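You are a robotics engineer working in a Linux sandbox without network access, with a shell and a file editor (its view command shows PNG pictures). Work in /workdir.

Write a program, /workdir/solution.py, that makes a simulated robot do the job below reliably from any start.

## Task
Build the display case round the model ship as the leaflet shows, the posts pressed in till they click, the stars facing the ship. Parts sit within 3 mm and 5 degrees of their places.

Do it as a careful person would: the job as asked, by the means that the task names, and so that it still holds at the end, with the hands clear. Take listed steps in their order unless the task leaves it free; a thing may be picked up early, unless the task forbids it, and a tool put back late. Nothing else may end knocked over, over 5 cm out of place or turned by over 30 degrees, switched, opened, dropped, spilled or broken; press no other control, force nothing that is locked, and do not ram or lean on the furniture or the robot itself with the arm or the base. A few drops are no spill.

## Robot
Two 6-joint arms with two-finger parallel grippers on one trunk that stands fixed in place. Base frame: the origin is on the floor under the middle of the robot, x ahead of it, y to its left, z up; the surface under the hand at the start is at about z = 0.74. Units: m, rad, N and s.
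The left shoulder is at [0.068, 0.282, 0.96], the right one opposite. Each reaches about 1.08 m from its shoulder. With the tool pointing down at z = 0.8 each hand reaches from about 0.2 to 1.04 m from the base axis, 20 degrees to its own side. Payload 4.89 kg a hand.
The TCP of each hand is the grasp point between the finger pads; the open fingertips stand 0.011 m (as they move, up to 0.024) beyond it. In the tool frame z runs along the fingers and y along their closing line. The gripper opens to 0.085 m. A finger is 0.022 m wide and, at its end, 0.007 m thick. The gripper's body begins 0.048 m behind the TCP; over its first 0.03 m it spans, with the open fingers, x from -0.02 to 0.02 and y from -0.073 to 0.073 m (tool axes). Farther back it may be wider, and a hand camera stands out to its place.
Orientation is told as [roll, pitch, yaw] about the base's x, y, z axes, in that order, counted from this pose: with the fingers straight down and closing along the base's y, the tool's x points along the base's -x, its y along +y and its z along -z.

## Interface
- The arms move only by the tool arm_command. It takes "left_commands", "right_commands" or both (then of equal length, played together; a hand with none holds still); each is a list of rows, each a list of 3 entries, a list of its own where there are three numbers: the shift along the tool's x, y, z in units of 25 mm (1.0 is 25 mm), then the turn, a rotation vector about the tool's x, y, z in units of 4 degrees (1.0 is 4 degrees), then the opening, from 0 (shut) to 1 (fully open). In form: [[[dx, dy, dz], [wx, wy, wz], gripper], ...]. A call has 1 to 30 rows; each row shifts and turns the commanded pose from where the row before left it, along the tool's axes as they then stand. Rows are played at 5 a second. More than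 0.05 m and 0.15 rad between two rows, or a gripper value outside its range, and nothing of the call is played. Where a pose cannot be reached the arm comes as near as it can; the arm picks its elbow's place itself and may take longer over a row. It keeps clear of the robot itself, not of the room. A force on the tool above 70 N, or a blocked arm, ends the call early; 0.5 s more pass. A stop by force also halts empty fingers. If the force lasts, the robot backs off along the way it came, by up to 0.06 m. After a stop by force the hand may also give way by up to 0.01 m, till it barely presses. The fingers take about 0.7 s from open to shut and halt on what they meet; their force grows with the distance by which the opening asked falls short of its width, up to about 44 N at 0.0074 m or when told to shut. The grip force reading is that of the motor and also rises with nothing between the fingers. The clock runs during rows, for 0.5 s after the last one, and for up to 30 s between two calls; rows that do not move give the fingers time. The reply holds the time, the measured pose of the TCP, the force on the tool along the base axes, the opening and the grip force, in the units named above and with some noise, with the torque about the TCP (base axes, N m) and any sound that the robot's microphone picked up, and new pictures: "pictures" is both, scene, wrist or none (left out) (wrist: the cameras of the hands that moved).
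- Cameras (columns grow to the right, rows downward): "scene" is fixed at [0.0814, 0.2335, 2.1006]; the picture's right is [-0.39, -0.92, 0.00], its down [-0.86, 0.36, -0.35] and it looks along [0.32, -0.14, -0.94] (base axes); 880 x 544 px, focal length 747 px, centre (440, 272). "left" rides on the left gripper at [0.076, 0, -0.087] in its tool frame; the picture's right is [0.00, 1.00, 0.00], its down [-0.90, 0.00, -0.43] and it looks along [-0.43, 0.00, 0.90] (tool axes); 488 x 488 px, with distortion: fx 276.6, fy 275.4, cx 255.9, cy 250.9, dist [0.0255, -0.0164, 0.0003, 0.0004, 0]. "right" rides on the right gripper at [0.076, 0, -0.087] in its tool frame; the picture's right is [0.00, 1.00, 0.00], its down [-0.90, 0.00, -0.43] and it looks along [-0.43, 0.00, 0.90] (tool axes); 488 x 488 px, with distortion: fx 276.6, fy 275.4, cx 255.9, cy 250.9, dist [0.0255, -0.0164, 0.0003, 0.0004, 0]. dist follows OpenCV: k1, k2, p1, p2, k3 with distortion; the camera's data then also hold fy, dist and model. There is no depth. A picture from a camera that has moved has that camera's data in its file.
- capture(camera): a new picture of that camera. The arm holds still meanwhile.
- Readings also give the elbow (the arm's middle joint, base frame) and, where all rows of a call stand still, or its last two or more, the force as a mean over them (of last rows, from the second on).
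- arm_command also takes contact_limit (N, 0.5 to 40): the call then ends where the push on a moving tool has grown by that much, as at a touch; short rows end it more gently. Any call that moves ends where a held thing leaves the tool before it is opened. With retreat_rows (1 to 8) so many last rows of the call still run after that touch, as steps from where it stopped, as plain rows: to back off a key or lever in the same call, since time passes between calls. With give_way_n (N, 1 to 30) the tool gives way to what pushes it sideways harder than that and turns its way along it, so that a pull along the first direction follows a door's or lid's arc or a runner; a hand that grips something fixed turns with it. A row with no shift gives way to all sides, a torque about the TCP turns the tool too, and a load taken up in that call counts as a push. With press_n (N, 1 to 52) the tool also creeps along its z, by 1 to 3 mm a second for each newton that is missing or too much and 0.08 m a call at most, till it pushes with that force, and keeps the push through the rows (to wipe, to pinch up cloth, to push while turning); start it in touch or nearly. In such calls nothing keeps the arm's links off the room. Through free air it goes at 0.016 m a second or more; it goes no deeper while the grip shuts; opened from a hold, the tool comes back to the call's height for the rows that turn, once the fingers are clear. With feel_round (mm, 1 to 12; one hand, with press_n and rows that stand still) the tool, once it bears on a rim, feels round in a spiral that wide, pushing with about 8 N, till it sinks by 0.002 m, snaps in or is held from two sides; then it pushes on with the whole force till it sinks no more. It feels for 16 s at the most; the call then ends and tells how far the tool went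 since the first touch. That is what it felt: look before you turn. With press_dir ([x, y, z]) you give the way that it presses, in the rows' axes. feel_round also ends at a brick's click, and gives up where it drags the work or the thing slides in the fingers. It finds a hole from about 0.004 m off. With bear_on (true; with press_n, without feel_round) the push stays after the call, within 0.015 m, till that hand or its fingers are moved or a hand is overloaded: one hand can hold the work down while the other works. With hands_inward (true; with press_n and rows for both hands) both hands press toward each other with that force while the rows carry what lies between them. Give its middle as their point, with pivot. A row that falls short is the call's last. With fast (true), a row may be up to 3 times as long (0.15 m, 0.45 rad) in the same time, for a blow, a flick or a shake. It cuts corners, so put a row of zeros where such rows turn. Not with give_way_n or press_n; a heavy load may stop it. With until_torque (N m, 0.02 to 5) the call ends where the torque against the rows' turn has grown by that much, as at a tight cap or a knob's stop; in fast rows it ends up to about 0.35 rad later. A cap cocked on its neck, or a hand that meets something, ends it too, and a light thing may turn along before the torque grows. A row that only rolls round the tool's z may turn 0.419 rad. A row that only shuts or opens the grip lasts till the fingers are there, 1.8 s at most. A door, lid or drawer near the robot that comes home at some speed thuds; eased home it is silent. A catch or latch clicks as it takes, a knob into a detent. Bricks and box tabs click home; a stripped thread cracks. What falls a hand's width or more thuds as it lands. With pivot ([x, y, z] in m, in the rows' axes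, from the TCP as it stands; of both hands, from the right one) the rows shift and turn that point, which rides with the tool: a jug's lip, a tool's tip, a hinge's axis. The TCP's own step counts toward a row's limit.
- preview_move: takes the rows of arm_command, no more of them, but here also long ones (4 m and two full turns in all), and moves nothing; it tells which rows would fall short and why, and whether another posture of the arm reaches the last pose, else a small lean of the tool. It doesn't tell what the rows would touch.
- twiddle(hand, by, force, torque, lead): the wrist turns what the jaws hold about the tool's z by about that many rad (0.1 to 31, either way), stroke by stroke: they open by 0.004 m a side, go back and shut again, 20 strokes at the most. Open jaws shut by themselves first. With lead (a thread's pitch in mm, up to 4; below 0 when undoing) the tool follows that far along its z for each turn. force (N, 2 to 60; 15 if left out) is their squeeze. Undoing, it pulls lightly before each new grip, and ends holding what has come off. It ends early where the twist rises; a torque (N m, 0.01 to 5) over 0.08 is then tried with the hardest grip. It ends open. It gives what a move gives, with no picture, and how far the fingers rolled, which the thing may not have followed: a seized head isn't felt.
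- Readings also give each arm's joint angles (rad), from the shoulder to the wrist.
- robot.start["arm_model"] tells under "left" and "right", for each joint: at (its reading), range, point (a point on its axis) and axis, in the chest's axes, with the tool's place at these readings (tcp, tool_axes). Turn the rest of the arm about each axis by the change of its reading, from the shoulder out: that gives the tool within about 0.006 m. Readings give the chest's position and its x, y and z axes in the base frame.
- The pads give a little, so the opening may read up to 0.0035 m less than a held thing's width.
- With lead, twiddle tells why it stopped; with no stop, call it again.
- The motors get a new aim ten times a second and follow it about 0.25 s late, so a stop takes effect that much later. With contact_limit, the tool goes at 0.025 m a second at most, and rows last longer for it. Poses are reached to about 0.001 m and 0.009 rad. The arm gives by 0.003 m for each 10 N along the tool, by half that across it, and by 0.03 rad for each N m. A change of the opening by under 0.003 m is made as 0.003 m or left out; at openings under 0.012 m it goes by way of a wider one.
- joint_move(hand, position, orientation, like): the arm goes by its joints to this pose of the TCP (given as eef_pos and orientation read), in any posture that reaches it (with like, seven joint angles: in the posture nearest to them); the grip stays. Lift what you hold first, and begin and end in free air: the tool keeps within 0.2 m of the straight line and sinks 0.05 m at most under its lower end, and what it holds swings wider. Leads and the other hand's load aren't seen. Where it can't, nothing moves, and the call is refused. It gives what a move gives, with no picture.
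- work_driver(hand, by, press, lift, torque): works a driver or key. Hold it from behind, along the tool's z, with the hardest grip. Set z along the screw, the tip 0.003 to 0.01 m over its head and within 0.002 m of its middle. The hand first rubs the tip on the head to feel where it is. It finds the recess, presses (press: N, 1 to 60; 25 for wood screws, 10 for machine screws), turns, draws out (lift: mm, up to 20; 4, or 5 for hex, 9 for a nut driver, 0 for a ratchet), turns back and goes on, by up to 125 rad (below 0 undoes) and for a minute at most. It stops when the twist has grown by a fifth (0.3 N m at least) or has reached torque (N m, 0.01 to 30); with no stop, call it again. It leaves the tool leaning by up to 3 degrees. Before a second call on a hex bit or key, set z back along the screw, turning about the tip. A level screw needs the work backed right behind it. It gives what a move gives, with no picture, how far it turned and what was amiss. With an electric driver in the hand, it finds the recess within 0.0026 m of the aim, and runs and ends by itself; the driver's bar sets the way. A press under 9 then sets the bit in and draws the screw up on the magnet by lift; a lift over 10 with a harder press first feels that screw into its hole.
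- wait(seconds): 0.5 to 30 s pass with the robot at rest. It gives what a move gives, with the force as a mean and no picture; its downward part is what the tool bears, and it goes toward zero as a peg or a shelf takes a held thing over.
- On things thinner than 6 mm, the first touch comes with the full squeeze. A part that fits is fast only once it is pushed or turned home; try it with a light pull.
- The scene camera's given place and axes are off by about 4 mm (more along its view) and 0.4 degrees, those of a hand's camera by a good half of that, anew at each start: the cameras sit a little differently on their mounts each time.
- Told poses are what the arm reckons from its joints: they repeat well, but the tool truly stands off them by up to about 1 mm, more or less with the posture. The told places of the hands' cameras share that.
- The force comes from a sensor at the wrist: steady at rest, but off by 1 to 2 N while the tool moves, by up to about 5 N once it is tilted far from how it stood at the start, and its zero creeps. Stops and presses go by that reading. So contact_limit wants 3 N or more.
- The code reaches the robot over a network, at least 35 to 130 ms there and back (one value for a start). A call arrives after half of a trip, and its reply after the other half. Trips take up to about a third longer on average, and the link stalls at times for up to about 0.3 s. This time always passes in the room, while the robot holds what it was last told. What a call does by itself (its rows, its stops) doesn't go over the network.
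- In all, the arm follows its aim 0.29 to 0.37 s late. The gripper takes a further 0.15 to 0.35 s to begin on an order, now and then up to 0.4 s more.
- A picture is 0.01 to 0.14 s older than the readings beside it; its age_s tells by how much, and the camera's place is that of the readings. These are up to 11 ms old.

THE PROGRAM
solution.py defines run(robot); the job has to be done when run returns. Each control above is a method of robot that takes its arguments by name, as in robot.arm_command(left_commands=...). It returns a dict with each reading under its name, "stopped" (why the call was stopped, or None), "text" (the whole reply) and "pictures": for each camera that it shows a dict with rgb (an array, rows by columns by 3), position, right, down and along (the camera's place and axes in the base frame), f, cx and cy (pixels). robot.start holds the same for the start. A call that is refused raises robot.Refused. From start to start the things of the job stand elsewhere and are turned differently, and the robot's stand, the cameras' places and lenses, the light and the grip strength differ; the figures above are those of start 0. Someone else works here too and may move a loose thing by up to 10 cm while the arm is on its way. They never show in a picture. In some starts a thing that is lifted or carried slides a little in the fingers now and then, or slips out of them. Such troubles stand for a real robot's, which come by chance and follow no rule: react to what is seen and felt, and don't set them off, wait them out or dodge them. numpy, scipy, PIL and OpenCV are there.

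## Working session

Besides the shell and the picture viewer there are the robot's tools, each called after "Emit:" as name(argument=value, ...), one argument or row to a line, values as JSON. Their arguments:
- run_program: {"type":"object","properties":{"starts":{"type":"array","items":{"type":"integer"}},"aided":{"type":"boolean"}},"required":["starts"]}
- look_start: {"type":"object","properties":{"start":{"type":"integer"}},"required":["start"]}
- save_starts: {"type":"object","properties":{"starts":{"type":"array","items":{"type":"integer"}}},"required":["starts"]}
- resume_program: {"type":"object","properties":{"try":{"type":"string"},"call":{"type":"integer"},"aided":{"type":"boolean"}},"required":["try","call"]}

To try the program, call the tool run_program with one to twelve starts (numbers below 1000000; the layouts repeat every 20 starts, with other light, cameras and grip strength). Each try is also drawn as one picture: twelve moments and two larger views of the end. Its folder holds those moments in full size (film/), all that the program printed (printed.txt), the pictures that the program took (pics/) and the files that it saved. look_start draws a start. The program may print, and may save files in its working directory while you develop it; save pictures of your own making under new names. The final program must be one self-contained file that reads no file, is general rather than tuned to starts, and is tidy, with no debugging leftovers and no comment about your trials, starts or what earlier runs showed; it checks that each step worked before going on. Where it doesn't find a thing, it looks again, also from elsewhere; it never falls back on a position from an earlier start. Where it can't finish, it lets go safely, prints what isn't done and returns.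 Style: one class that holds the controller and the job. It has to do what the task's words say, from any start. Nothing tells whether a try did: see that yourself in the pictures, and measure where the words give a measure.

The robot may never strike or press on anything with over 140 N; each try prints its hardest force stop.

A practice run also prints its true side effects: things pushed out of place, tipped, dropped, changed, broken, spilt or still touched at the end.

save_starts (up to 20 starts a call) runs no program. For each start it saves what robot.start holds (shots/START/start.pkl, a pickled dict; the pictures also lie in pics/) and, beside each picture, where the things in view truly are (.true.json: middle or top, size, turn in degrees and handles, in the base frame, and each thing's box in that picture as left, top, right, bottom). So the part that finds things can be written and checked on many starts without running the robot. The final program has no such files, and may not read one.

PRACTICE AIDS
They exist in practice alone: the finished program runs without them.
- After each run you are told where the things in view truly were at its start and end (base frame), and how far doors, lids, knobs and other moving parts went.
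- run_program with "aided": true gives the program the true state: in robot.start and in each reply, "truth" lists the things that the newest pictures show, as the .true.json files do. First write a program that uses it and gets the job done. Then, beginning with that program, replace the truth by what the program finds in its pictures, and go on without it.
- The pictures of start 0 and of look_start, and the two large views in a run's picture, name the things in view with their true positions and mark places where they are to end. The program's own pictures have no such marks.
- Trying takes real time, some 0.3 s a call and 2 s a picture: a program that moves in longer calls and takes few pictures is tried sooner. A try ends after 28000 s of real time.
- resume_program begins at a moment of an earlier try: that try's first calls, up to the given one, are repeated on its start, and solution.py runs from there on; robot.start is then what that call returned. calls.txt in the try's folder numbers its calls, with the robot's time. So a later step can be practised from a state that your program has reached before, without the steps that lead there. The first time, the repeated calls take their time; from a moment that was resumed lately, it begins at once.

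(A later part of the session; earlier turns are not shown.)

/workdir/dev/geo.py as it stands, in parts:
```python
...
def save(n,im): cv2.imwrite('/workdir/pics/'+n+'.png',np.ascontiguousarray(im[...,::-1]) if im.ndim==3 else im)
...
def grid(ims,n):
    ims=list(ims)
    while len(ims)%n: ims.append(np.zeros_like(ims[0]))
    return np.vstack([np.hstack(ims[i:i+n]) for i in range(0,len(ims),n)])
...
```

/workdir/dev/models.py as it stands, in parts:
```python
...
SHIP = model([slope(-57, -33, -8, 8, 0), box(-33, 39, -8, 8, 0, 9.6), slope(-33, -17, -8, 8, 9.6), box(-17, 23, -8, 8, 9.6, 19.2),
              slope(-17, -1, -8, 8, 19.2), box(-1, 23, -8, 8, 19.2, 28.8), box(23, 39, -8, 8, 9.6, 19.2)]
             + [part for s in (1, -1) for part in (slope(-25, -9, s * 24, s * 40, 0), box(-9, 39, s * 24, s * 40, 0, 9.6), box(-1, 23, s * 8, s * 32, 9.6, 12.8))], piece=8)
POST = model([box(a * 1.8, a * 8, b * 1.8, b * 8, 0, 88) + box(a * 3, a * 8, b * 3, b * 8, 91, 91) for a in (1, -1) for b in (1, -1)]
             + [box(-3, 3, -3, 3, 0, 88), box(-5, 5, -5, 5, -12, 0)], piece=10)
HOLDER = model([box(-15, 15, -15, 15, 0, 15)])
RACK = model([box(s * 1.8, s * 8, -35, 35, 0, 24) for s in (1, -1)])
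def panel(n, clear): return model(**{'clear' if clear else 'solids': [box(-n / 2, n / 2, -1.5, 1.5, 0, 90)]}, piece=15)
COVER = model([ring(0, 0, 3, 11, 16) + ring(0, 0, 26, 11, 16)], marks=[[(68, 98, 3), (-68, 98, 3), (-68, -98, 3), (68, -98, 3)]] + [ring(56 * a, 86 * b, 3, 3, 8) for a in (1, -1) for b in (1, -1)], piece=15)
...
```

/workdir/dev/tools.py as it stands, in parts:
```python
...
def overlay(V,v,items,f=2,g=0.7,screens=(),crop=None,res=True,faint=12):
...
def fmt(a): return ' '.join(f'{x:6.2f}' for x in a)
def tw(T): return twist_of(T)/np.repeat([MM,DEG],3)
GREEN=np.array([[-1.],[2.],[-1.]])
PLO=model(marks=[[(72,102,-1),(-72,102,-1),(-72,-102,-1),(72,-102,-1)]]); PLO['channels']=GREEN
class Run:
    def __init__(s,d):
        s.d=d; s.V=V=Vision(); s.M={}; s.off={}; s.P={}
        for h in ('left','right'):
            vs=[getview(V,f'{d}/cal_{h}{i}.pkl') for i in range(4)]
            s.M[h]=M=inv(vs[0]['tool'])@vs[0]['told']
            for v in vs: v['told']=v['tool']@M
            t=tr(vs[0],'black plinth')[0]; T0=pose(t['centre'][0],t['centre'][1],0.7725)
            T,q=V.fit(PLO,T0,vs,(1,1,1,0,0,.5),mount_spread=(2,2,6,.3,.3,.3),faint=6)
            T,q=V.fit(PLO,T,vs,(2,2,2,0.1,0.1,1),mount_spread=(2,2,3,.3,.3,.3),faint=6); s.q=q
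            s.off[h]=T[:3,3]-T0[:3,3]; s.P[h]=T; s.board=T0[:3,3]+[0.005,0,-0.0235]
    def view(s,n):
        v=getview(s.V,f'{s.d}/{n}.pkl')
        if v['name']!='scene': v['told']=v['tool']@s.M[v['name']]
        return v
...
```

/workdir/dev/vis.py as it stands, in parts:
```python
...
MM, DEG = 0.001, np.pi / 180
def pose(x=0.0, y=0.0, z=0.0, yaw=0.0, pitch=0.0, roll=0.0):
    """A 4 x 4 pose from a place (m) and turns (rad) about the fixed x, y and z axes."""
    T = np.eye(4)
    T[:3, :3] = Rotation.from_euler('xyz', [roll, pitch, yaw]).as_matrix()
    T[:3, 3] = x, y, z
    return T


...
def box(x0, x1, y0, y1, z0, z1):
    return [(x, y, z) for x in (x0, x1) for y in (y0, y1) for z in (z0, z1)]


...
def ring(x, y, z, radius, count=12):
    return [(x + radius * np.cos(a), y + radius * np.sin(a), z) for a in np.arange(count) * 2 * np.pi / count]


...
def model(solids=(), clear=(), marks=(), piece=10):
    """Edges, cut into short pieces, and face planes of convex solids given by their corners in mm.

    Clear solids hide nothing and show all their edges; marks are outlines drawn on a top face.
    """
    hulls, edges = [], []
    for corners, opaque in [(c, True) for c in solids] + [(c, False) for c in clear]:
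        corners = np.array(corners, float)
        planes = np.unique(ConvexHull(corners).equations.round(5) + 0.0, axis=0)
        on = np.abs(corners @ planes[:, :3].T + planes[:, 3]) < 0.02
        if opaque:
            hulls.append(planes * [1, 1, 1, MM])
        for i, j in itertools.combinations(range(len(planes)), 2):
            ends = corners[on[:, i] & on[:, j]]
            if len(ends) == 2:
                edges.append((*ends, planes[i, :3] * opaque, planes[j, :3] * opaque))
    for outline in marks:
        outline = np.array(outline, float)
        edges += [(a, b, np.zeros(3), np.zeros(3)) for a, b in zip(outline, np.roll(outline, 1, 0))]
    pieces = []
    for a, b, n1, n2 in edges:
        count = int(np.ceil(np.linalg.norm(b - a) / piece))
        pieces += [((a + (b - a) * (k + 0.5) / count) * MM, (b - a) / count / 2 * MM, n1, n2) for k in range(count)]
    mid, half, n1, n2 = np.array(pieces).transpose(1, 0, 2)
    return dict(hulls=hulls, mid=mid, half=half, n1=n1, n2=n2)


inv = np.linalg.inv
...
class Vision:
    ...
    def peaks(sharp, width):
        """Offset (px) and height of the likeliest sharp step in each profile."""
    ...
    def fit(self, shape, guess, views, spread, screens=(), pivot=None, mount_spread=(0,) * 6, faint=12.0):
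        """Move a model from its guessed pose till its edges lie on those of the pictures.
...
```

View /workdir/pics/a.png

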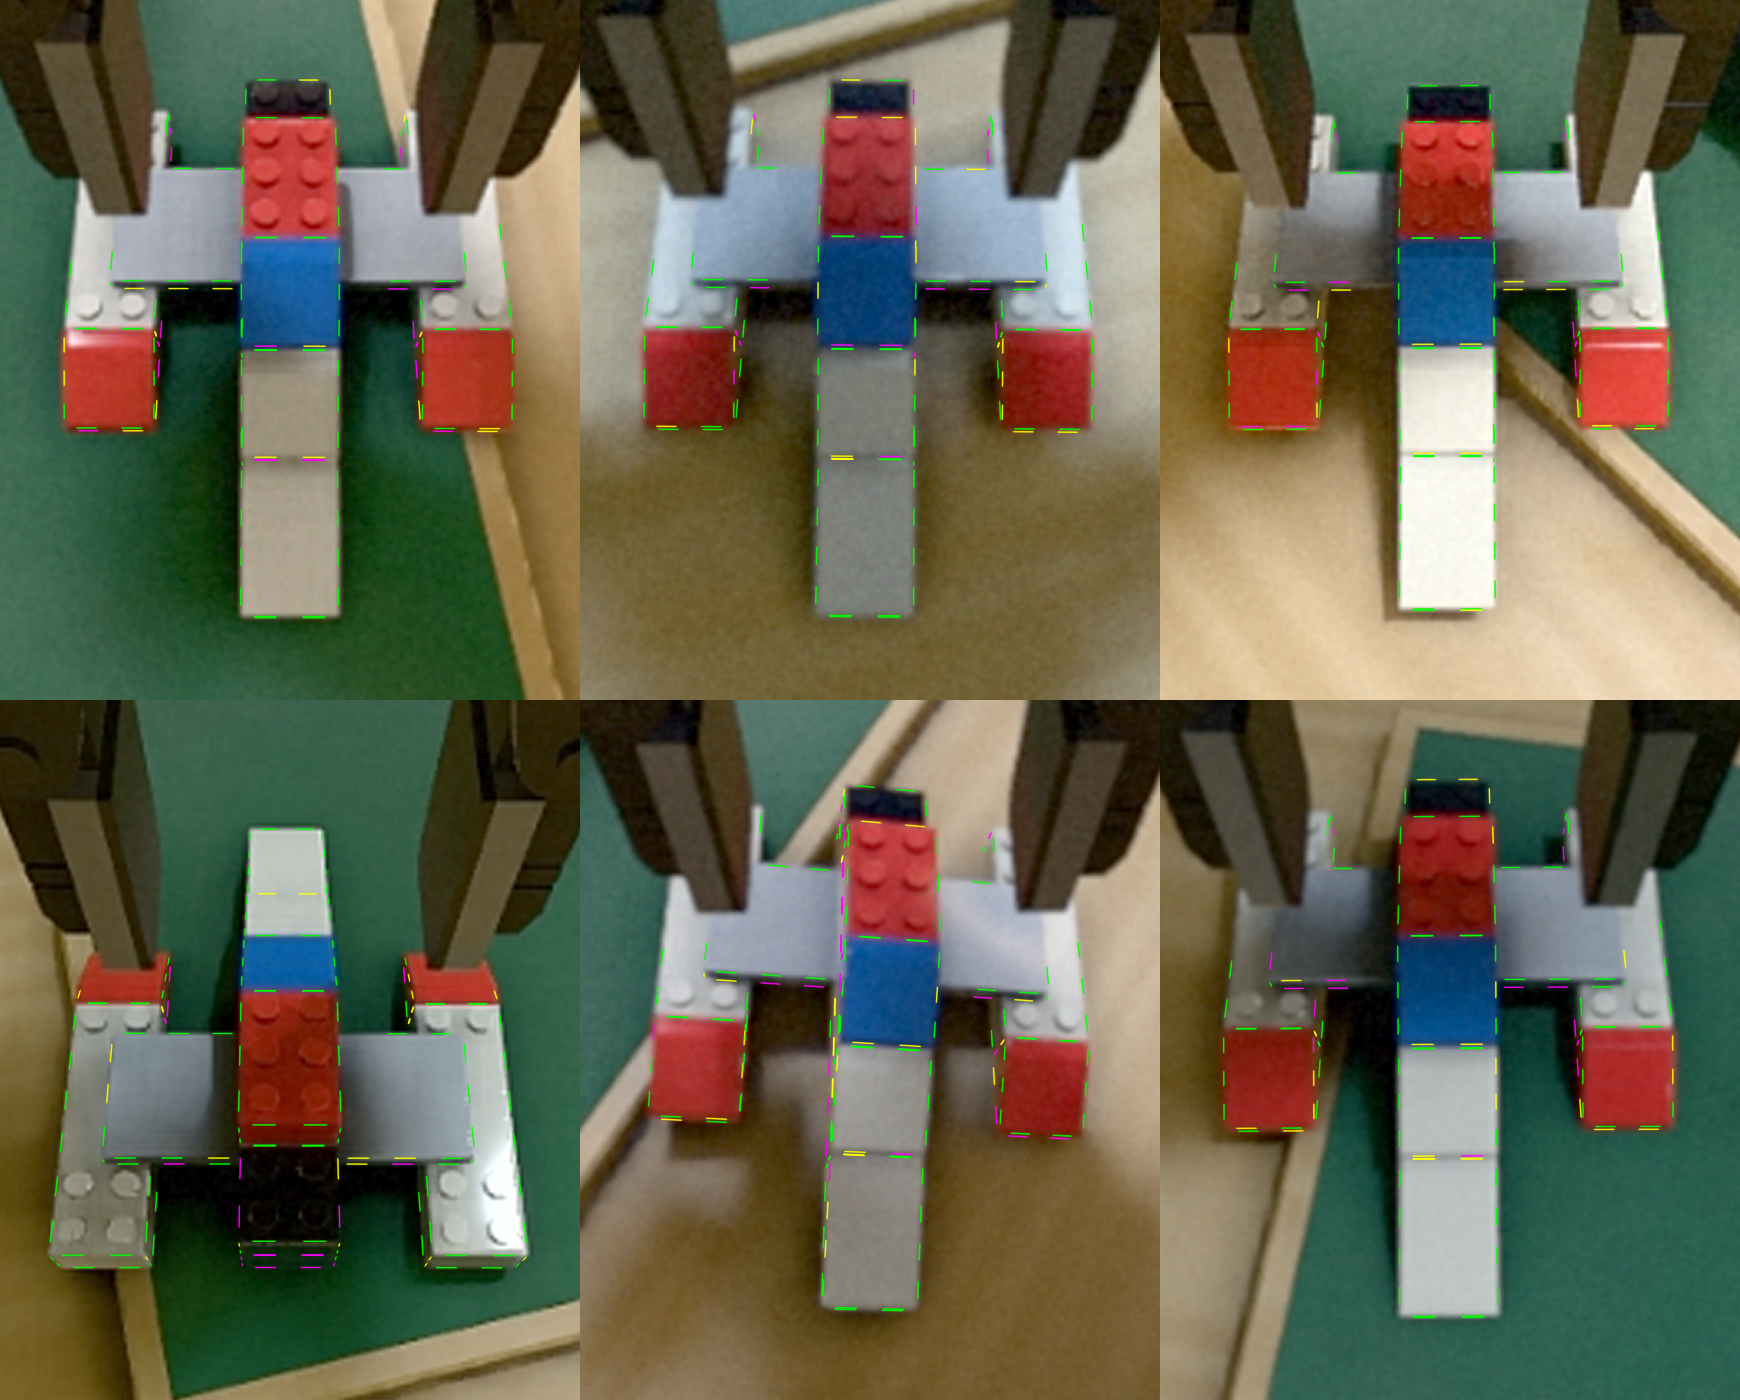

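```bash
cd /workdir/dev && cat > t5.py <<'EOF'
from tools import *
from models import *
ims=[]
for s in (1,2,7,9,14,16):
    r=Run(f'../runs/008_start{s}'); V=r.V; b=r.board
    v=r.view('ship_done'); P,q=V.fit(PLO,r.P['left'],[v],(2,2,0,0,0,1),faint=6)
    T0=P@pose(0,0,0.018,np.pi/2); T,q=V.fit(SHIP,T0,[v],(1,1,1,1,1,1)); print(s,'ship on stand',fmt(tw(inv(T0)@T)),'%.2f'%q)
    for k in range(4):
        v=r.view(f'post_pre{k}'); h=v['name']; T0=pose(*(b+r.off[h]+[-0.1,-0.165-0.06*k,0.015]))
        H0=T0@pose(0,0,-0.015); H,qh=V.fit(HOLDER,H0,[v],(2,2,0,0,0,0),screens=[(POST,T0)])
        T,q=V.fit(POST,T0,[v],(2,2,0,0,0,0),screens=[(HOLDER,H0)])
        v2=r.view(f'post_held{k}'); T2,q2=V.fit(POST,T,[v2],(1,1,0,0,0,0),screens=[(HOLDER,H0)])
        v3=r.view(f'post_over{k}'); G=inv(v2['tool'])@T2; T3,q3=V.fit(POST,v3['tool']@G,[v3],(1,.3,2,0.2,1,0),pivot=v3['tool'])
        print('  holder',fmt(tw(inv(H0)@H)[:2]),'%.2f'%qh,' post',fmt(tw(inv(T0)@T)[:2]),'%.2f'%q,' held',fmt(tw(inv(T0)@T2)[:2]),'%.2f'%q2,'G',fmt(G[:3,3]*1000),'over',fmt(tw(inv(G)@inv(v3['tool'])@T3)[:5]),'%.2f'%q3)
        if k==1 and s in (1,9): ims+=[overlay(V,vv,[(POST,TT)]+([(HOLDER,H)] if vv is not v3 else []),f=4,crop=(580,800),screens=[(POST,TT),(HOLDER,H)]) for vv,TT in ((v,T),(v2,T2),(v3,T3))]
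save('a',grid(ims,3))
EOF
python t5.py
```

```text
1 ship on stand   0.50  -0.19   1.13   0.03   0.11  -0.14 0.92
  holder  -0.10  -0.25 0.87  post   0.36  -0.04 0.88  held   0.56   0.16 0.90 G  -0.46  -0.02  80.45 over  -0.03  -0.01  -0.26  -0.02   0.04 0.91
  holder  -0.75   0.06 0.87  post  -0.39   0.37 0.57  held  -0.18   0.61 0.69 G  -0.06   0.16  81.14 over  -0.07  -0.01  -0.14  -0.01   0.03 0.61
  holder  -0.57  -0.03 0.87  post   0.17  -0.24 0.56  held   0.20   0.84 0.86 G  -0.44  -0.27  81.54 over  -0.62  -0.18  -0.47  -0.06   0.29 0.63
  holder  -0.50   0.03 0.87  post   0.13  -0.12 0.63  held  -0.12   0.80 0.79 G  -0.46  -0.01  81.74 over   0.04   0.05  -0.06   0.02  -0.02 0.71
2 ship on stand   0.70   0.22   1.42  -0.10   0.14  -0.02 0.88
  holder   0.47   0.02 0.87  post   0.19   0.26 0.59  held   0.55   0.69 0.66 G  -0.28   0.12  82.06 over   0.09  -0.01   0.01   0.00  -0.02 0.69
  holder  -0.35   0.20 0.87  post   0.21   0.18 0.88  held   0.41   0.35 0.90 G  -0.61  -0.09  81.72 over  -1.35   0.08  -0.85   0.01   0.70 0.91
  holder  -0.12  -0.04 0.87  post   0.53  -0.06 0.89  held   0.41   0.26 0.91 G  -0.87   0.16  82.12 over  -0.04  -0.06  -0.20  -0.04   0.04 0.92
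  holder  -0.43   0.14 0.87  post   0.09   0.14 0.88  held   0.58   0.53 0.90 G  -1.23   0.13  81.42 over  -0.11  -0.01  -0.15  -0.02   0.12 0.91Traceback (most recent call last):
  File "/workdir/dev/t5.py", line 6, in <module>
    v=r.view('ship_done'); P,q=V.fit(PLO,r.P['left'],[v],(2,2,0,0,0,1),faint=6)
  File "/workdir/dev/tools.py", line 47, in view
    v=getview(s.V,f'{s.d}/{n}.pkl')
  File "/workdir/dev/tools.py", line 9, in getview
    d=load(path); last=d['last']
  File "/workdir/dev/tools.py", line 5, in load
    def load(p): return pickle.load(open(p,'rb'))
                                    ~~~~^^^^^^^^
FileNotFoundError: [Errno 2] No such file or directory: '../runs/008_start7/ship_done.pkl'
```

View /workdir/pics/a.png

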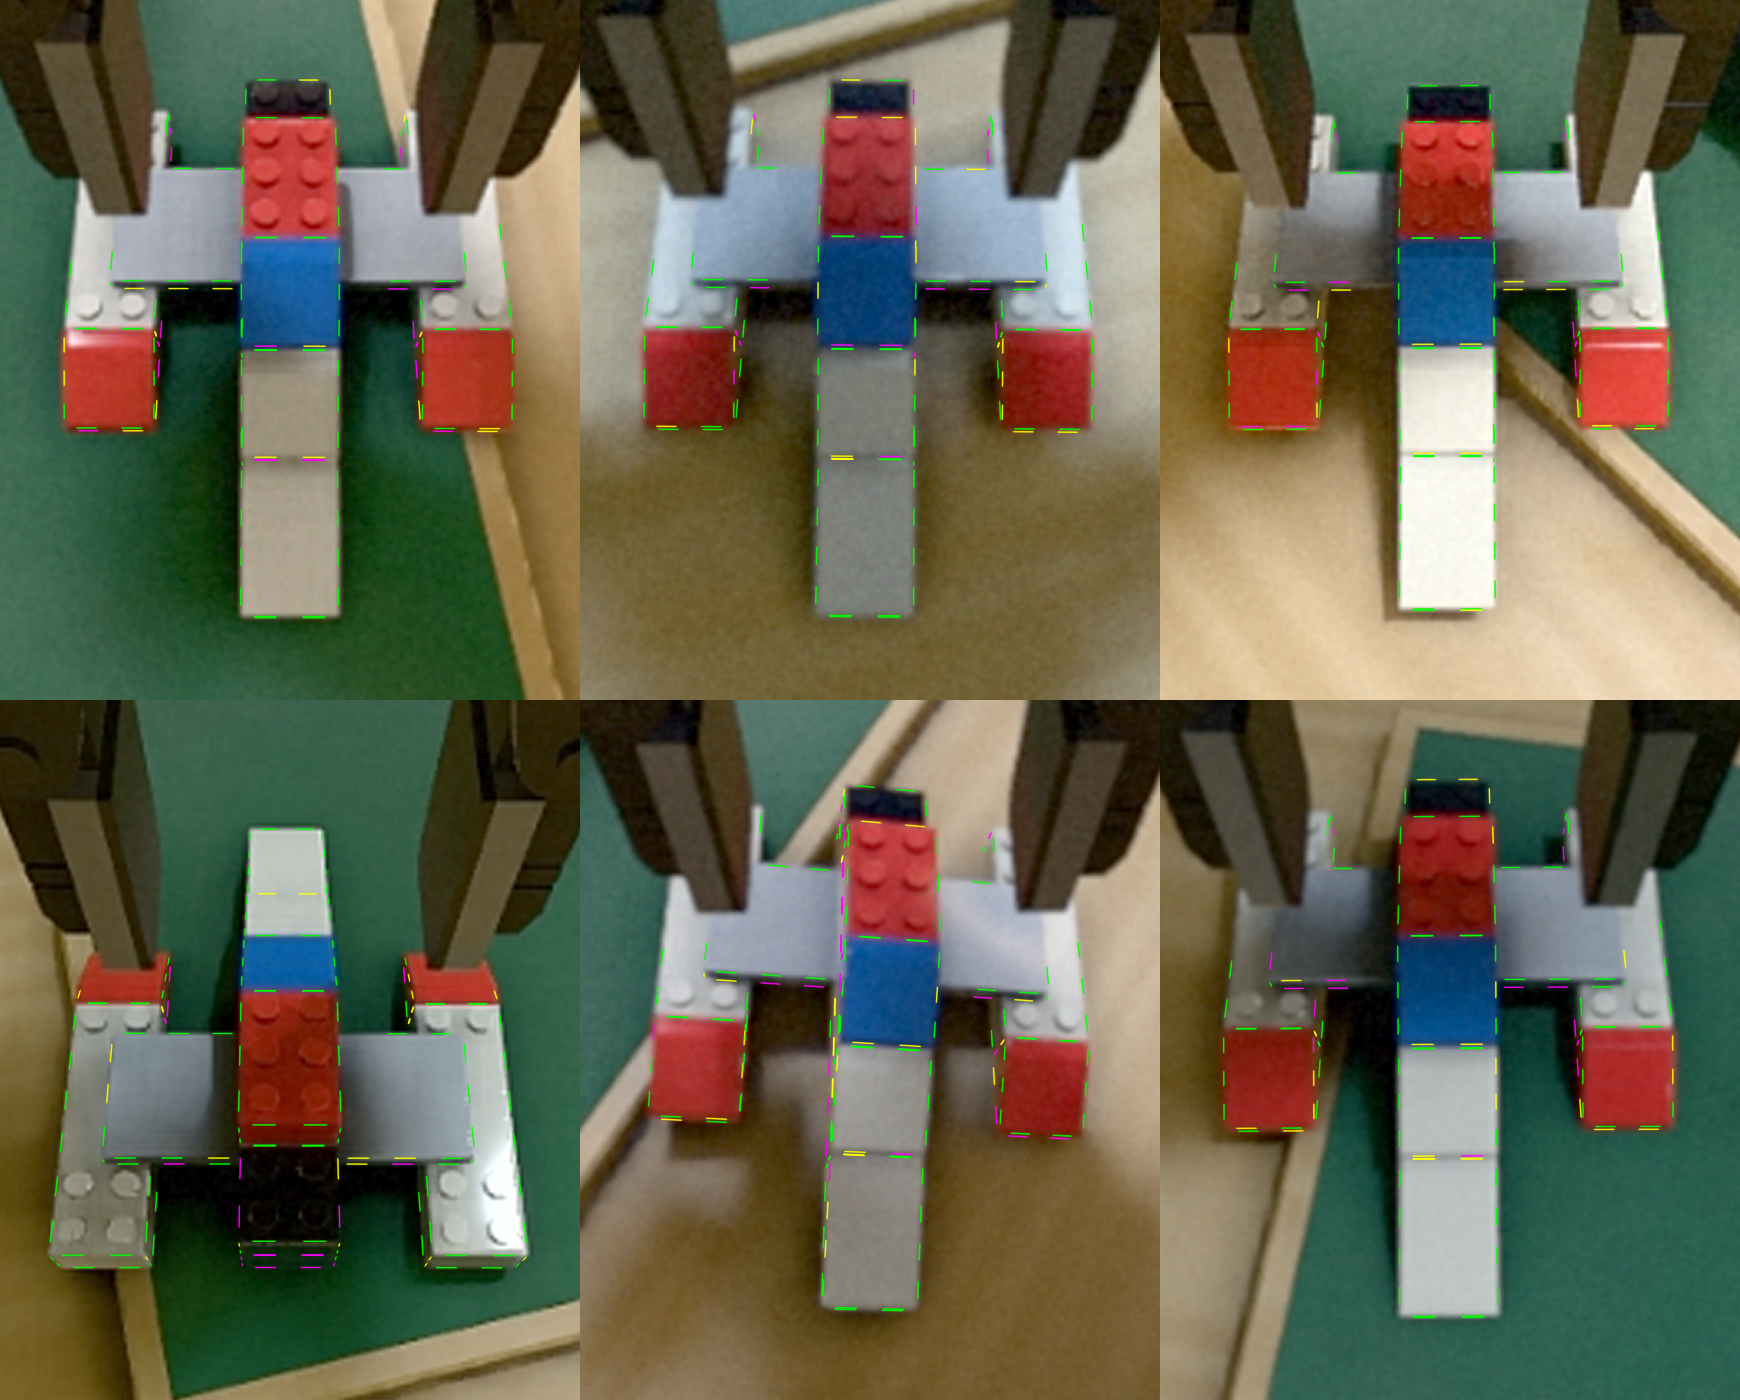

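```bash
cd /workdir/dev && cat > refine.py <<'EOF'
from tools import *
from models import *
RUNS={s:Run(f'../runs/008_start{s}') for s in (1,2,7,9,14,16)}
def refine(make,p,cases,iters=4,width=1.0,faint=12):
    names=list(p); 
    for it in range(iters):
        base=make(**p); d=[(make(**dict(p,**{n:p[n]+1e-3}))['mid']-base['mid'])/1e-3 for n in names]
        H=np.eye(len(names))*0.1; g=np.zeros(len(names)); qs=[]; ms=[]
        for c in cases:
            V,vs,T,spread,screens=c[:5]
            T,q=V.fit(base,T,vs,spread,screens=screens,faint=faint); qs.append(q); e=V.dbg
            miss,h=V.peaks(e['sharp'],width); w=e['weight']*h**2/(h**2+faint**2)/(1+(miss/(0.6*width))**2)**2; ms.append(np.median(np.abs(miss)))
            A=np.stack([(e['moves'][:,:3]*di[e['index']]).sum(1) for di in d],1); B=e['moves'][:,:6]*np.array(spread)*np.repeat([MM,DEG],3)
            S=inv(B.T*w@B+np.eye(6)*0.5); AB=A.T*w@B
            H+=A.T*w@A-AB@S@AB.T; g+=A.T@(w*miss)-AB@S@(B.T@(w*miss))
        dp=np.linalg.solve(H,g); p={n:p[n]+x for n,x in zip(names,dp)}
        print('q %.2f res %.2f'%(np.mean(qs),np.mean(ms)),{n:round(float(v),2) for n,v in p.items()})
    print('  sd',np.round(np.sqrt(np.diag(inv(H)))*0.3,2))
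    return p
EOF
cat > t5.py <<'EOF'
from refine import *
def post(a,s,t,h,l,z0): return model([box(i*s,i*a,j*s,j*a,z0,h-l)+box(i*t,i*a,j*t,j*a,h,h) for i in (1,-1) for j in (1,-1)]+[box(-3,3,-3,3,0,85)],piece=10.3)
def holder(a,h,b): return model([box(-a,a,-a,a,h,h)+box(-b,b,-b,b,0,0)],piece=11)
def rack(a,s,l,h,l2): return model([box(i*s,i*a,-l,l,h,h)+box(i*s,i*a,-l2,l2,0,0) for i in (1,-1)],piece=13)
cp=[];chh=[];cr=[]
for s,r in RUNS.items():
    V=r.V;b=r.board
    if s!=7:
        v=r.view('ship_done'); P,q=V.fit(PLO,r.P['left'],[v],(2,2,0,0,0,1),faint=6)
        T0=P@pose(0,0,0.018,np.pi/2); T,q=V.fit(SHIP,T0,[v],(1,1,1,1,1,1)); print(s,'ship on stand',fmt(tw(inv(T0)@T)),'%.2f'%q)
    for k in range(4):
        v=r.view(f'post_pre{k}'); v2=r.view(f'post_held{k}'); h=v['name']
        for j in range(max(0,k-1),min(4,k+2)):
            T0=pose(*(b+r.off[h]+[-0.1,-0.165-0.06*j,0.015])); H0=T0@pose(0,0,-0.015)
            if j>=k: cp.append((V,[v,v2] if j>k else [v],T0,(1,1,0,0,0,0),[(HOLDER,H0)]))
            chh.append((V,[v,v2],H0,(.5,.5,0,0,0,0),[(POST,T0)] if j>=k else []))
    for k in range(4):
        vs=[r.view(f'panel_pre{k}'),r.view(f'panel_held{k}')]
        for j in range(4): cr.append((V,vs,pose(*(b+r.off['left']+[-0.075+0.05*j,0.225,0])),(1,1,0,0,0,0),[]))
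refine(post,dict(a=8,s=1.8,t=3,h=91,l=3,z0=0),cp)
refine(holder,dict(a=15,h=15,b=15),chh)
refine(rack,dict(a=8,s=1.8,l=40,h=24,l2=40),cr,width=2)
EOF
python t5.py
```

```text
1 ship on stand   0.50  -0.19   1.13   0.03   0.11  -0.14 0.92
2 ship on stand   0.70   0.22   1.42  -0.10   0.14  -0.02 0.88
9 ship on stand   0.66  -0.15   0.24   0.09   0.05  -0.22 0.86
14 ship on stand   0.56   0.02   0.94   0.07  -0.07  -0.10 0.96
16 ship on stand   0.66   0.03   0.97  -0.19  -0.08  -0.07 0.95
q 0.84 res 0.28 {'a': 8.04, 's': 1.66, 't': 3.0, 'h': 90.79, 'l': 3.21, 'z0': 0.36}
q 0.88 res 0.16 {'a': 8.04, 's': 1.61, 't': 3.0, 'h': 90.62, 'l': 3.38, 'z0': 0.58}
q 0.87 res 0.15 {'a': 8.04, 's': 1.6, 't': 3.0, 'h': 90.47, 'l': 3.53, 'z0': 0.74}
q 0.87 res 0.14 {'a': 8.04, 's': 1.59, 't': 3.0, 'h': 90.34, 'l': 3.66, 'z0': 0.86}
  sd [0.01 0.01 0.95 0.94 0.94 0.16]Traceback (most recent call last):
  File "/workdir/dev/t5.py", line 21, in <module>
    refine(holder,dict(a=15,h=15,b=15),chh)
    ~~~~~~^^^^^^^^^^^^^^^^^^^^^^^^^^^^^^^^^
  File "/workdir/dev/refine.py", line 7, in refine
    base=make(**p); d=[(make(**dict(p,**{n:p[n]+1e-3}))['mid']-base['mid'])/1e-3 for n in names]
  File "/workdir/dev/t5.py", line 3, in holder
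    def holder(a,h,b): return model([box(-a,a,-a,a,h,h)+box(-b,b,-b,b,0,0)],piece=11)
                              ~~~~~^^^^^^^^^^^^^^^^^^^^^^^^^^^^^^^^^^^^^^^^^^^^^^^^^^
  File "/workdir/dev/vis.py", line 77, in model
    mid, half, n1, n2 = np.array(pieces).transpose(1, 0, 2)
                        ~~~~~~~~~~~~~~~~~~~~~~~~~~^^^^^^^^^
ValueError: axes don't match array
```

```bash
cd /workdir/dev && sed -i 's/        corners = np.array(corners, float)$/        corners = np.unique(np.array(corners, float), axis=0)/' vis.py && python - <<'EOF'
s=open('refine.py').read()
s=s.replace("d=[(make(**dict(p,**{n:p[n]+1e-3}))['mid']-base['mid'])/1e-3 for n in names]","d=[diff(make(**dict(p,**{n:p[n]+1e-3}))['mid'],base['mid'])/1e-3 for n in names]")
s=s.replace("def refine(","def diff(a,b):\n    j=np.linalg.norm(a[None]-b[:,None],axis=-1).argmin(1); d=a[j]-b; return np.where(np.abs(d)<1e-5,d,0)\ndef refine(")
open('refine.py','w').write(s)
EOF
python t5.py 2>&1 | tail -15
```

```text
q 0.85 res 0.34 {'a': 8.05, 's': 1.66, 't': 3.18, 'h': 91.38, 'l': 3.15, 'z0': 0.05}
q 0.90 res 0.19 {'a': 8.07, 's': 1.62, 't': 3.26, 'h': 91.65, 'l': 3.26, 'z0': 0.23}
q 0.90 res 0.16 {'a': 8.07, 's': 1.6, 't': 3.28, 'h': 91.84, 'l': 3.31, 'z0': 0.44}
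q 0.90 res 0.16 {'a': 8.06, 's': 1.6, 't': 3.28, 'h': 91.98, 'l': 3.33, 'z0': 0.62}
  sd [0.01 0.01 0.01 0.05 0.05 0.12]
q 0.90 res 0.23 {'a': 15.07, 'h': 15.56, 'b': 14.96}
q 0.90 res 0.17 {'a': 15.09, 'h': 15.82, 'b': 14.92}
q 0.90 res 0.17 {'a': 15.08, 'h': 15.97, 'b': 14.88}
q 0.90 res 0.16 {'a': 15.08, 'h': 16.07, 'b': 14.86}
  sd [0.01 0.05 0.02]
q 0.38 res 1.23 {'a': 8.47, 's': 1.96, 'l': 39.91, 'h': 24.24, 'l2': 39.89}
q 0.40 res 1.14 {'a': 9.12, 's': 2.04, 'l': 39.75, 'h': 24.31, 'l2': 39.71}
q 0.48 res 0.77 {'a': 9.85, 's': 2.09, 'l': 39.61, 'h': 23.67, 'l2': 39.59}
q 0.70 res 0.35 {'a': 10.02, 's': 2.11, 'l': 39.59, 'h': 23.48, 'l2': 39.61}
  sd [0.   0.   0.04 0.02 0.04]
```

```bash
cd /workdir/dev && python - <<'EOF'
s=open('models.py').read()
s=s.replace("POST = model([box(a * 1.8, a * 8, b * 1.8, b * 8, 0, 88) + box(a * 3, a * 8, b * 3, b * 8, 91, 91)","POST = model([box(a * 1.6, a * 8, b * 1.6, b * 8, 0, 87.7) + box(a * 3.3, a * 8, b * 3.3, b * 8, 91, 91)")
s=s.replace("-15, 15, 0, 15)","-15, 15, 0, 16)").replace("box(s * 1.8, s * 8, -35, 35, 0, 24)","box(s * 2.1, s * 10, -40, 40, 0, 23.5)")
s=s.replace("box(-n / 2, n / 2, -1.5, 1.5, 0, 90)]}, piece=15","box(-1.5, 1.5, -n / 2, n / 2, 0, 90)]}, piece=15")
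open('models.py','w').write(s)
s=open('tools.py').read()
s=s.replace("(72,102,-1),(-72,102,-1),(-72,-102,-1),(72,-102,-1)","(72,102,-1.5),(-72,102,-1.5),(-72,-102,-1.5),(72,-102,-1.5)").replace("t['centre'][1],0.7725)","t['centre'][1],0.773)").replace("[0.005,0,-0.0235]","[0.005,0,-0.024]")
open('tools.py','w').write(s)
EOF
cat > t5.py <<'EOF'
from refine import *
ims=[]
PN=[panel(164,False),panel(104,True),panel(104,True),panel(164,True)]
for s,r in RUNS.items():
    V=r.V;b=r.board
    for k,x in enumerate((0.075,-0.025,-0.075,0.025)):
        v=r.view(f'panel_pre{k}'); v2=r.view(f'panel_held{k}'); v3=r.view(f'panel_over{k}')
        T0=pose(*(b+r.off['left']+[x,0.225,0])); sc=[(RACK,T0)]
        T,q=V.fit(PN[k],T0,[v],(1,2,0,0,1,0.5),screens=sc,faint=4)
        T2,q2=V.fit(PN[k],T,[v2],(.5,1,0,0,.5,0.3),screens=sc,faint=4); G=inv(v2['tool'])@T2
        T3,q3=V.fit(PN[k],v3['tool']@G,[v3],(1,.2,2,0.1,1,0.1),pivot=v3['tool'],faint=4)
        print(s,k,'pre',fmt(tw(inv(T0)@T)[[0,1,4,5]]),'%.2f'%q,'held',fmt(tw(inv(T0)@T2)[[0,1,4,5]]),'%.2f'%q2,'G',fmt(G[:3,3]*1000),'over',fmt(tw(inv(G)@inv(v3['tool'])@T3)[[0,1,2,3]]),'%.2f'%q3)
        if (s,k) in ((2,1),(9,3)): ims+=[overlay(V,vv,[(PN[k],TT)],f=1.7,crop=(400,760),screens=sc if vv is not v3 else [],faint=4) for vv,TT in ((v,T),(v2,T2),(v3,T3))]
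save('a',grid(ims,3))
EOF
python t5.py 2>&1 | tail -25
```

```text
1 0 pre  -0.06  -0.21  -0.10   0.03 0.70 held   0.09  -0.44   0.13   0.03 0.82 G  -0.60  -0.49  85.55 over  -0.01   0.74   0.50   0.10 0.64
1 1 pre  -0.29   0.47   0.35  -0.26 0.74 held  -0.25   0.58   0.35  -0.25 0.76 G   0.53  -0.43  85.75 over   0.06  -0.79   0.02  -0.42 0.74
1 2 pre  -0.19   0.50   0.29  -0.25 0.62 held  -0.34   0.56   0.04  -0.19 0.91 G   0.13  -0.35  85.75 over   0.05  -0.83   0.03  -0.48 0.91
1 3 pre   0.26   0.01  -0.14   0.06 0.68 held  -0.34  -0.30   0.14   0.15 0.74 G   0.05  -0.00  85.95 over  -0.08  -0.34   0.28  -0.46 0.73
2 0 pre  -0.37  -0.20   0.09   0.07 0.69 held  -0.31   0.12   0.23   0.09 0.66 G  -0.88  -0.06  87.26 over  -0.04  -0.32  -0.64  -0.25 0.85
2 1 pre   0.34   0.89  -0.65   0.42 0.64 held   0.18   1.01  -0.81   0.48 0.51 G   1.20   0.56  87.76 over   0.03   1.04   0.01   0.54 0.55
2 2 pre  -0.23   0.34   0.03  -0.18 0.50 held  -0.16   0.60   0.25  -0.21 0.53 G   1.21  -0.51  86.66 over  -0.03  -0.96  -0.31  -0.58 0.53
2 3 pre  -0.27  -0.15  -0.06   0.28 0.51 held   0.16  -0.14   0.31   0.11 0.47 G   0.05  -0.28  87.46 over   0.09  -0.09   0.22  -0.00 0.51
7 0 pre  -0.12   0.01   0.19   0.15 0.82 held  -0.07  -0.69   0.15   0.12 0.77 G  -0.07   0.35  86.86 over  -0.04  -0.00   0.02   0.05 0.89
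7 1 pre   0.69   0.67  -0.88   0.58 0.67 held   0.80   0.62  -1.04   0.55 0.74 G   0.42   0.55  85.76 over   0.00   0.59  -0.10   0.26 0.63
7 2 pre  -0.17   0.43   0.25   0.07 0.67 held  -0.19   0.39  -0.05   0.09 0.52 G   0.94  -0.49  86.36 over   0.09   0.64   0.34   0.32 0.75
7 3 pre   1.04  -0.14  -0.53  -0.05 0.70 held   1.11  -0.05  -0.85  -0.05 0.72 G   0.55   1.58  86.04 over  -0.03  -0.24  -0.08  -0.37 0.83
9 0 pre  -0.33  -0.14   0.29  -0.03 0.80 held  -0.31  -0.28  -0.01   0.01 0.89 G  -0.68   0.12  84.32 over  -0.03  -0.14  -0.03  -0.05 0.83
9 1 pre  -0.51   0.47   0.57  -0.38 0.75 held  -0.39   0.75   0.58  -0.36 0.66 G   0.41  -0.24  85.62 over   0.04  -0.15   0.15  -0.02 0.66
9 2 pre  -0.43   0.62   0.70  -0.33 0.76 held  -0.39   0.78   0.58  -0.37 0.74 G   0.71  -0.39  85.71 over  -0.02  -0.74  -0.02  -0.43 0.72
9 3 pre   0.24  -0.08  -0.01  -0.10 0.65 held  -0.31  -0.30  -0.03   0.05 0.80 G  -0.78   0.01  85.22 over   0.02  -0.20  -0.01   0.25 0.73
14 0 pre  -0.03   0.19  -0.05  -0.02 0.90 held  -0.04  -0.09  -0.06  -0.01 0.82 G  -0.88   0.14  85.89 over   0.01  -0.15  -0.07   0.00 0.82
14 1 pre   0.31   0.42  -0.36   0.18 0.72 held   0.17   0.88  -0.21   0.18 0.31 G   1.08   0.78  86.29 over  -0.26  -0.02   0.04   0.01 0.52
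14 2 pre   0.41   0.84  -0.37   0.09 0.72 held   0.21   0.80  -0.22   0.08 0.38 G   0.66   0.52  85.99 over  -0.13   0.63  -0.03   0.31 0.73
14 3 pre  -0.84   0.18   0.40  -0.02 0.68 held  -0.81  -0.13   0.39   0.09 0.33 G   0.11  -0.74  85.60 over   0.14   0.12  -0.04   0.41 0.46
16 0 pre  -0.03  -0.27  -0.02   0.07 0.85 held  -0.07  -0.50  -0.08   0.06 0.82 G  -0.85   0.13  86.56 over   0.04  -0.01   0.01   0.03 0.82
16 1 pre   0.15   0.46  -0.10   0.40 0.64 held   0.31   0.92  -0.21   0.33 0.42 G   0.04   0.00  86.66 over   0.11   0.15   0.13   0.08 0.64
16 2 pre   0.19   0.43  -0.17   0.05 0.68 held   0.01   0.76  -0.47   0.12 0.54 G   0.26   0.13  85.76 over  -0.03  -0.74   0.12  -0.41 0.64
16 3 pre   0.28  -0.08  -0.19   0.15 0.57 held  -0.00  -0.44  -0.11   0.21 0.50 G  -0.29   0.17  86.16 over  -0.13   1.65   0.34   0.29 0.75
```

View /workdir/pics/a.png

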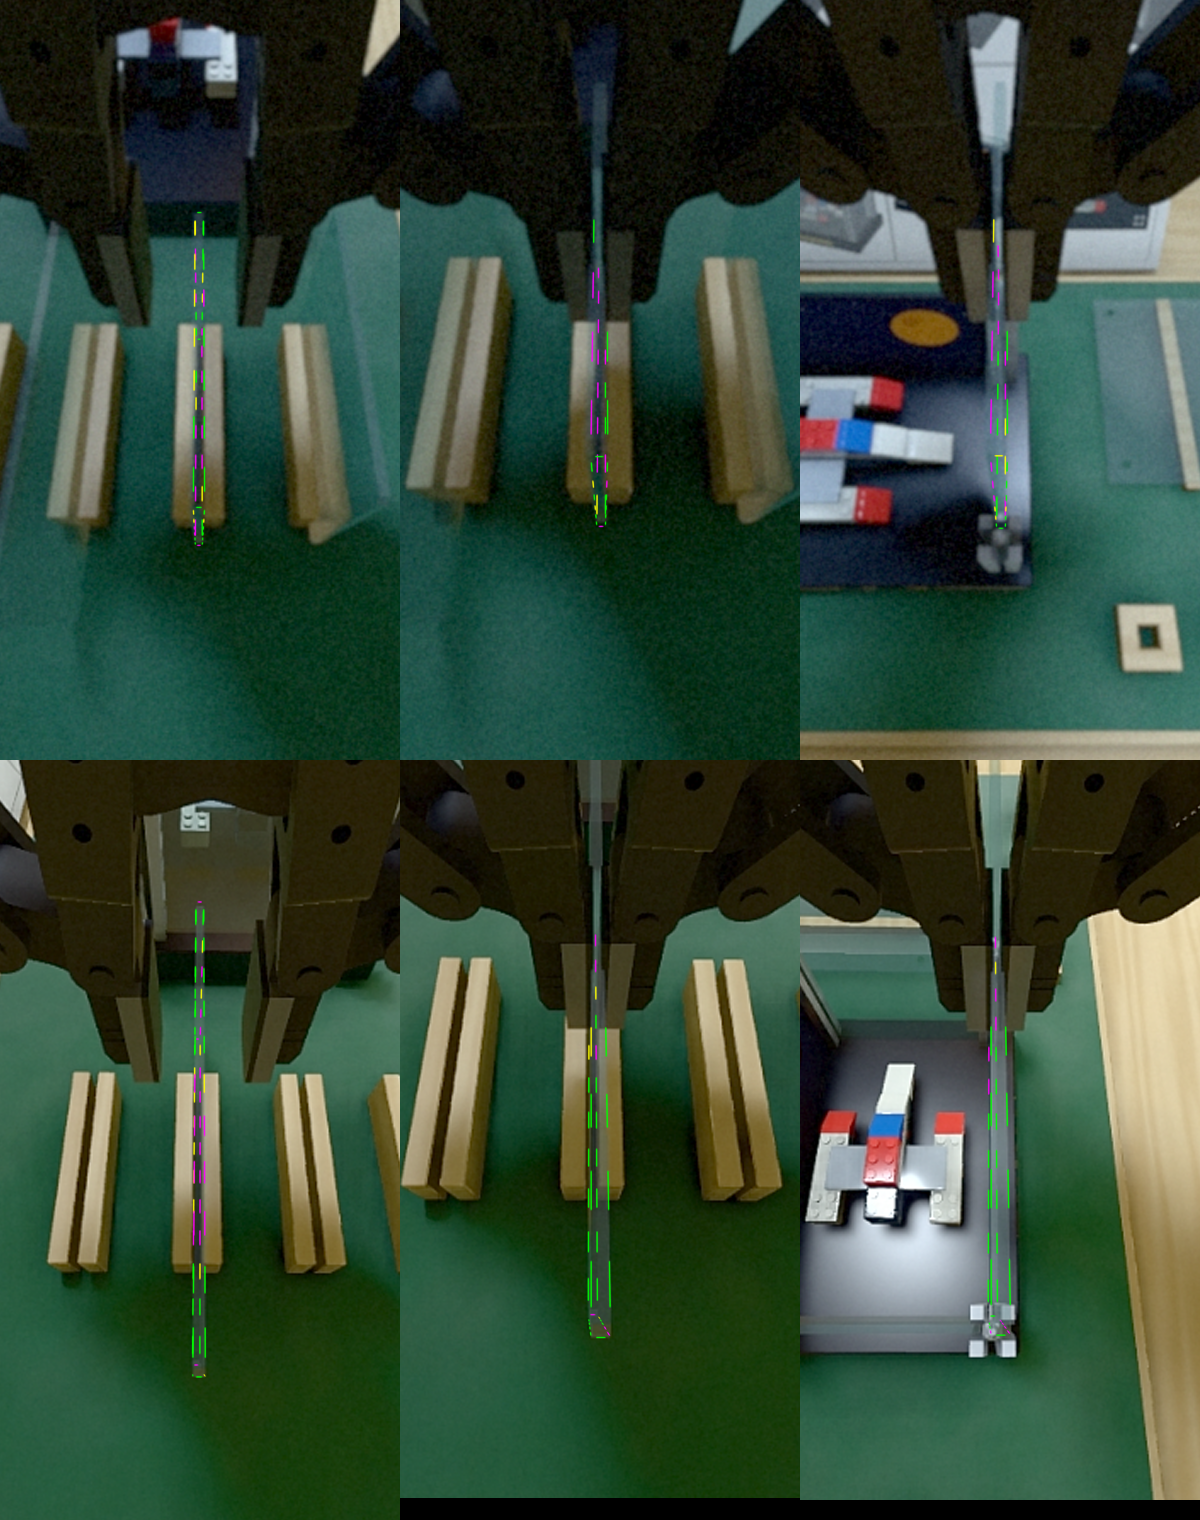

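```bash
cd /workdir/dev && cat > t5.py <<'EOF'
from refine import *
ims=[]
PN=[panel(164,False),panel(104,True),panel(104,True),panel(164,True)]
X=(0.075,-0.025,-0.075,0.025)
cc=[];cs=[];cl=[]
for s,r in RUNS.items():
    V=r.V;b=r.board; out=[]
    for k,js in ((1,[0]),(2,[1]),(3,[0]),(3,[1]),(3,[2])):
        T0=pose(*(b+r.off['left']+[X[k],0.225,0])); sc=[(RACK,pose(*(b+r.off['left']+[x,0.225,0]))) for x in X]
        vs=[r.view(f'panel_pre{j}') for j in js]
        T,q=V.fit(PN[k],T0,vs,(1,2,0,0,0.5,0.3),screens=sc,faint=4); out.append(fmt(tw(inv(T0)@T)[[0,1]])+' %.2f'%q)
        (cl if k==3 else cs).append((V,vs,T0,(1,.3,0,0,.5,.3),sc))
    print(s,' |'.join(out))
    t=tr(r.view('cover_pre'),'clear cover')[0]; T0=pose(*(np.array(t['centre'])+r.off['right']+[0,0,-0.013]),yaw=np.radians(t['yaw']+90))
    v=r.view('cover_pre'); v2=r.view('cover_held'); v3=r.view('cover_over')
    T,q=V.fit(COVER,T0,[v],(2,2,0.5,0,0,1),faint=4); T2,q2=V.fit(COVER,T,[v2],(1,1,0.5,0,0,.5),faint=4); G=inv(v2['tool'])@T2
    T3,q3=V.fit(COVER,v3['tool']@G,[v3],(1,.3,3,.2,1,.2),pivot=v3['tool'],faint=4)
    print('   cover',fmt(tw(inv(T0)@T)[[0,1,2,5]]),'%.2f'%q,fmt(tw(inv(T0)@T2)[[0,1,2,5]]),'%.2f'%q2,'over',fmt(tw(inv(G)@inv(v3['tool'])@T3)),'%.2f'%q3)
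    cc.append((V,[v,v2][:1],T,(1,1,0,0,0,.5),[]))
    if s in (1,16): ims+=[overlay(V,vv,[(COVER,TT)],f=1.1,faint=4) for vv,TT in ((v,T),(v2,T2),(v3,T3))]
save('a',grid(ims,3))
def cov(a,b,r,h,hr,z): return model([ring(0,0,z,r,16)+ring(0,0,h,r,16)],marks=[[(a,b,z),(-a,b,z),(-a,-b,z),(a,-b,z)]]+[ring(56*i,86*j,z,hr,8) for i in (1,-1) for j in (1,-1)],piece=15)
refine(cov,dict(a=68,b=98,r=11,h=26,hr=3,z=3),cc,faint=4,iters=3)
def pn(n,t,h): return model(clear=[box(-t,t,-n,n,0,h)],piece=16)
refine(pn,dict(n=52,t=1.5,h=90),cs,faint=4,iters=2);refine(pn,dict(n=82,t=1.5,h=90),cl,faint=4,iters=2)
EOF
python t5.py 2>&1 | tail -25
```

```text
1   0.70   0.07 0.74 | -0.16  -0.11 0.80 | -0.25  -0.25 0.81 |  0.11   0.39 0.78 | -0.21   0.11 0.63
   cover  -0.50  -0.35  -0.03  -0.16 0.89  -0.70   0.01  -0.25  -0.14 0.65 over   0.48   0.05  -0.75   0.02   0.46   0.01 0.57
2  -0.39  -0.79 0.72 | -0.29  -0.07 0.66 | -0.29   0.02 0.82 |  0.16   0.02 0.87 |  0.17   0.36 0.75
   cover  -0.03   0.00   0.06  -0.09 0.84  -0.18  -0.20   0.03  -0.05 0.67 over   0.45  -0.22  -0.75  -0.11   0.29  -0.01 0.63
7   0.03  -0.16 0.80 | -0.14  -0.09 0.82 |  0.08   0.07 0.91 |  0.01   0.06 0.94 |  0.18   0.29 0.88
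   cover  -0.31  -0.32   0.13   0.02 0.81  -0.21  -0.93   0.04   0.08 0.64 over   0.05   0.38  -0.84   0.16   0.10  -0.00 0.61
9   0.16   0.16 0.69 |  0.09   0.05 0.85 |  0.21   0.28 0.94 |  0.31   0.14 0.82 |  0.07   0.17 0.88
   cover   0.04  -0.59  -0.12   0.19 0.79   0.20  -1.54  -0.33   0.10 0.64 over   0.15   0.10  -0.06   0.04   0.19   0.07 0.68
14   0.36   0.57 0.68 | -0.24   0.08 0.80 | -0.10   0.15 0.87 | -0.11  -0.02 0.83 | -0.36   0.30 0.75
   cover   0.57  -0.42  -0.16   0.06 0.84   0.31  -0.71   0.84   0.17 0.69 over   0.06  -0.05  -0.96   0.02  -0.81  -0.01 0.56
16   0.29   0.11 0.83 |  0.02  -0.01 0.77 |  0.07  -0.00 0.81 |  0.33   0.11 0.85 |  0.46   0.33 0.70
   cover  -0.15   0.09   0.15   0.07 0.77   0.04  -0.88   0.08   0.06 0.57 over  -0.08  -0.08  -0.19  -0.08  -0.05   0.01 0.57
q 0.82 res 0.34 {'a': 68.06, 'b': 97.81, 'r': 11.09, 'h': 25.51, 'hr': 2.96, 'z': 3.29}
q 0.85 res 0.26 {'a': 68.05, 'b': 97.69, 'r': 11.14, 'h': 25.33, 'hr': 2.92, 'z': 3.52}
q 0.85 res 0.23 {'a': 68.02, 'b': 97.6, 'r': 11.15, 'h': 25.31, 'hr': 2.88, 'z': 3.69}
  sd [0.04 0.06 0.02 0.09 0.03 0.08]
q 0.76 res 0.27 {'n': 51.99, 't': 1.5, 'h': 89.99}
q 0.76 res 0.26 {'n': 51.99, 't': 1.51, 'h': 89.98}
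  sd [0.04 0.02 0.15]
q 0.82 res 0.24 {'n': 82.03, 't': 1.53, 'h': 89.96}
q 0.82 res 0.23 {'n': 82.06, 't': 1.54, 'h': 89.93}
  sd [0.03 0.01 0.15]
```

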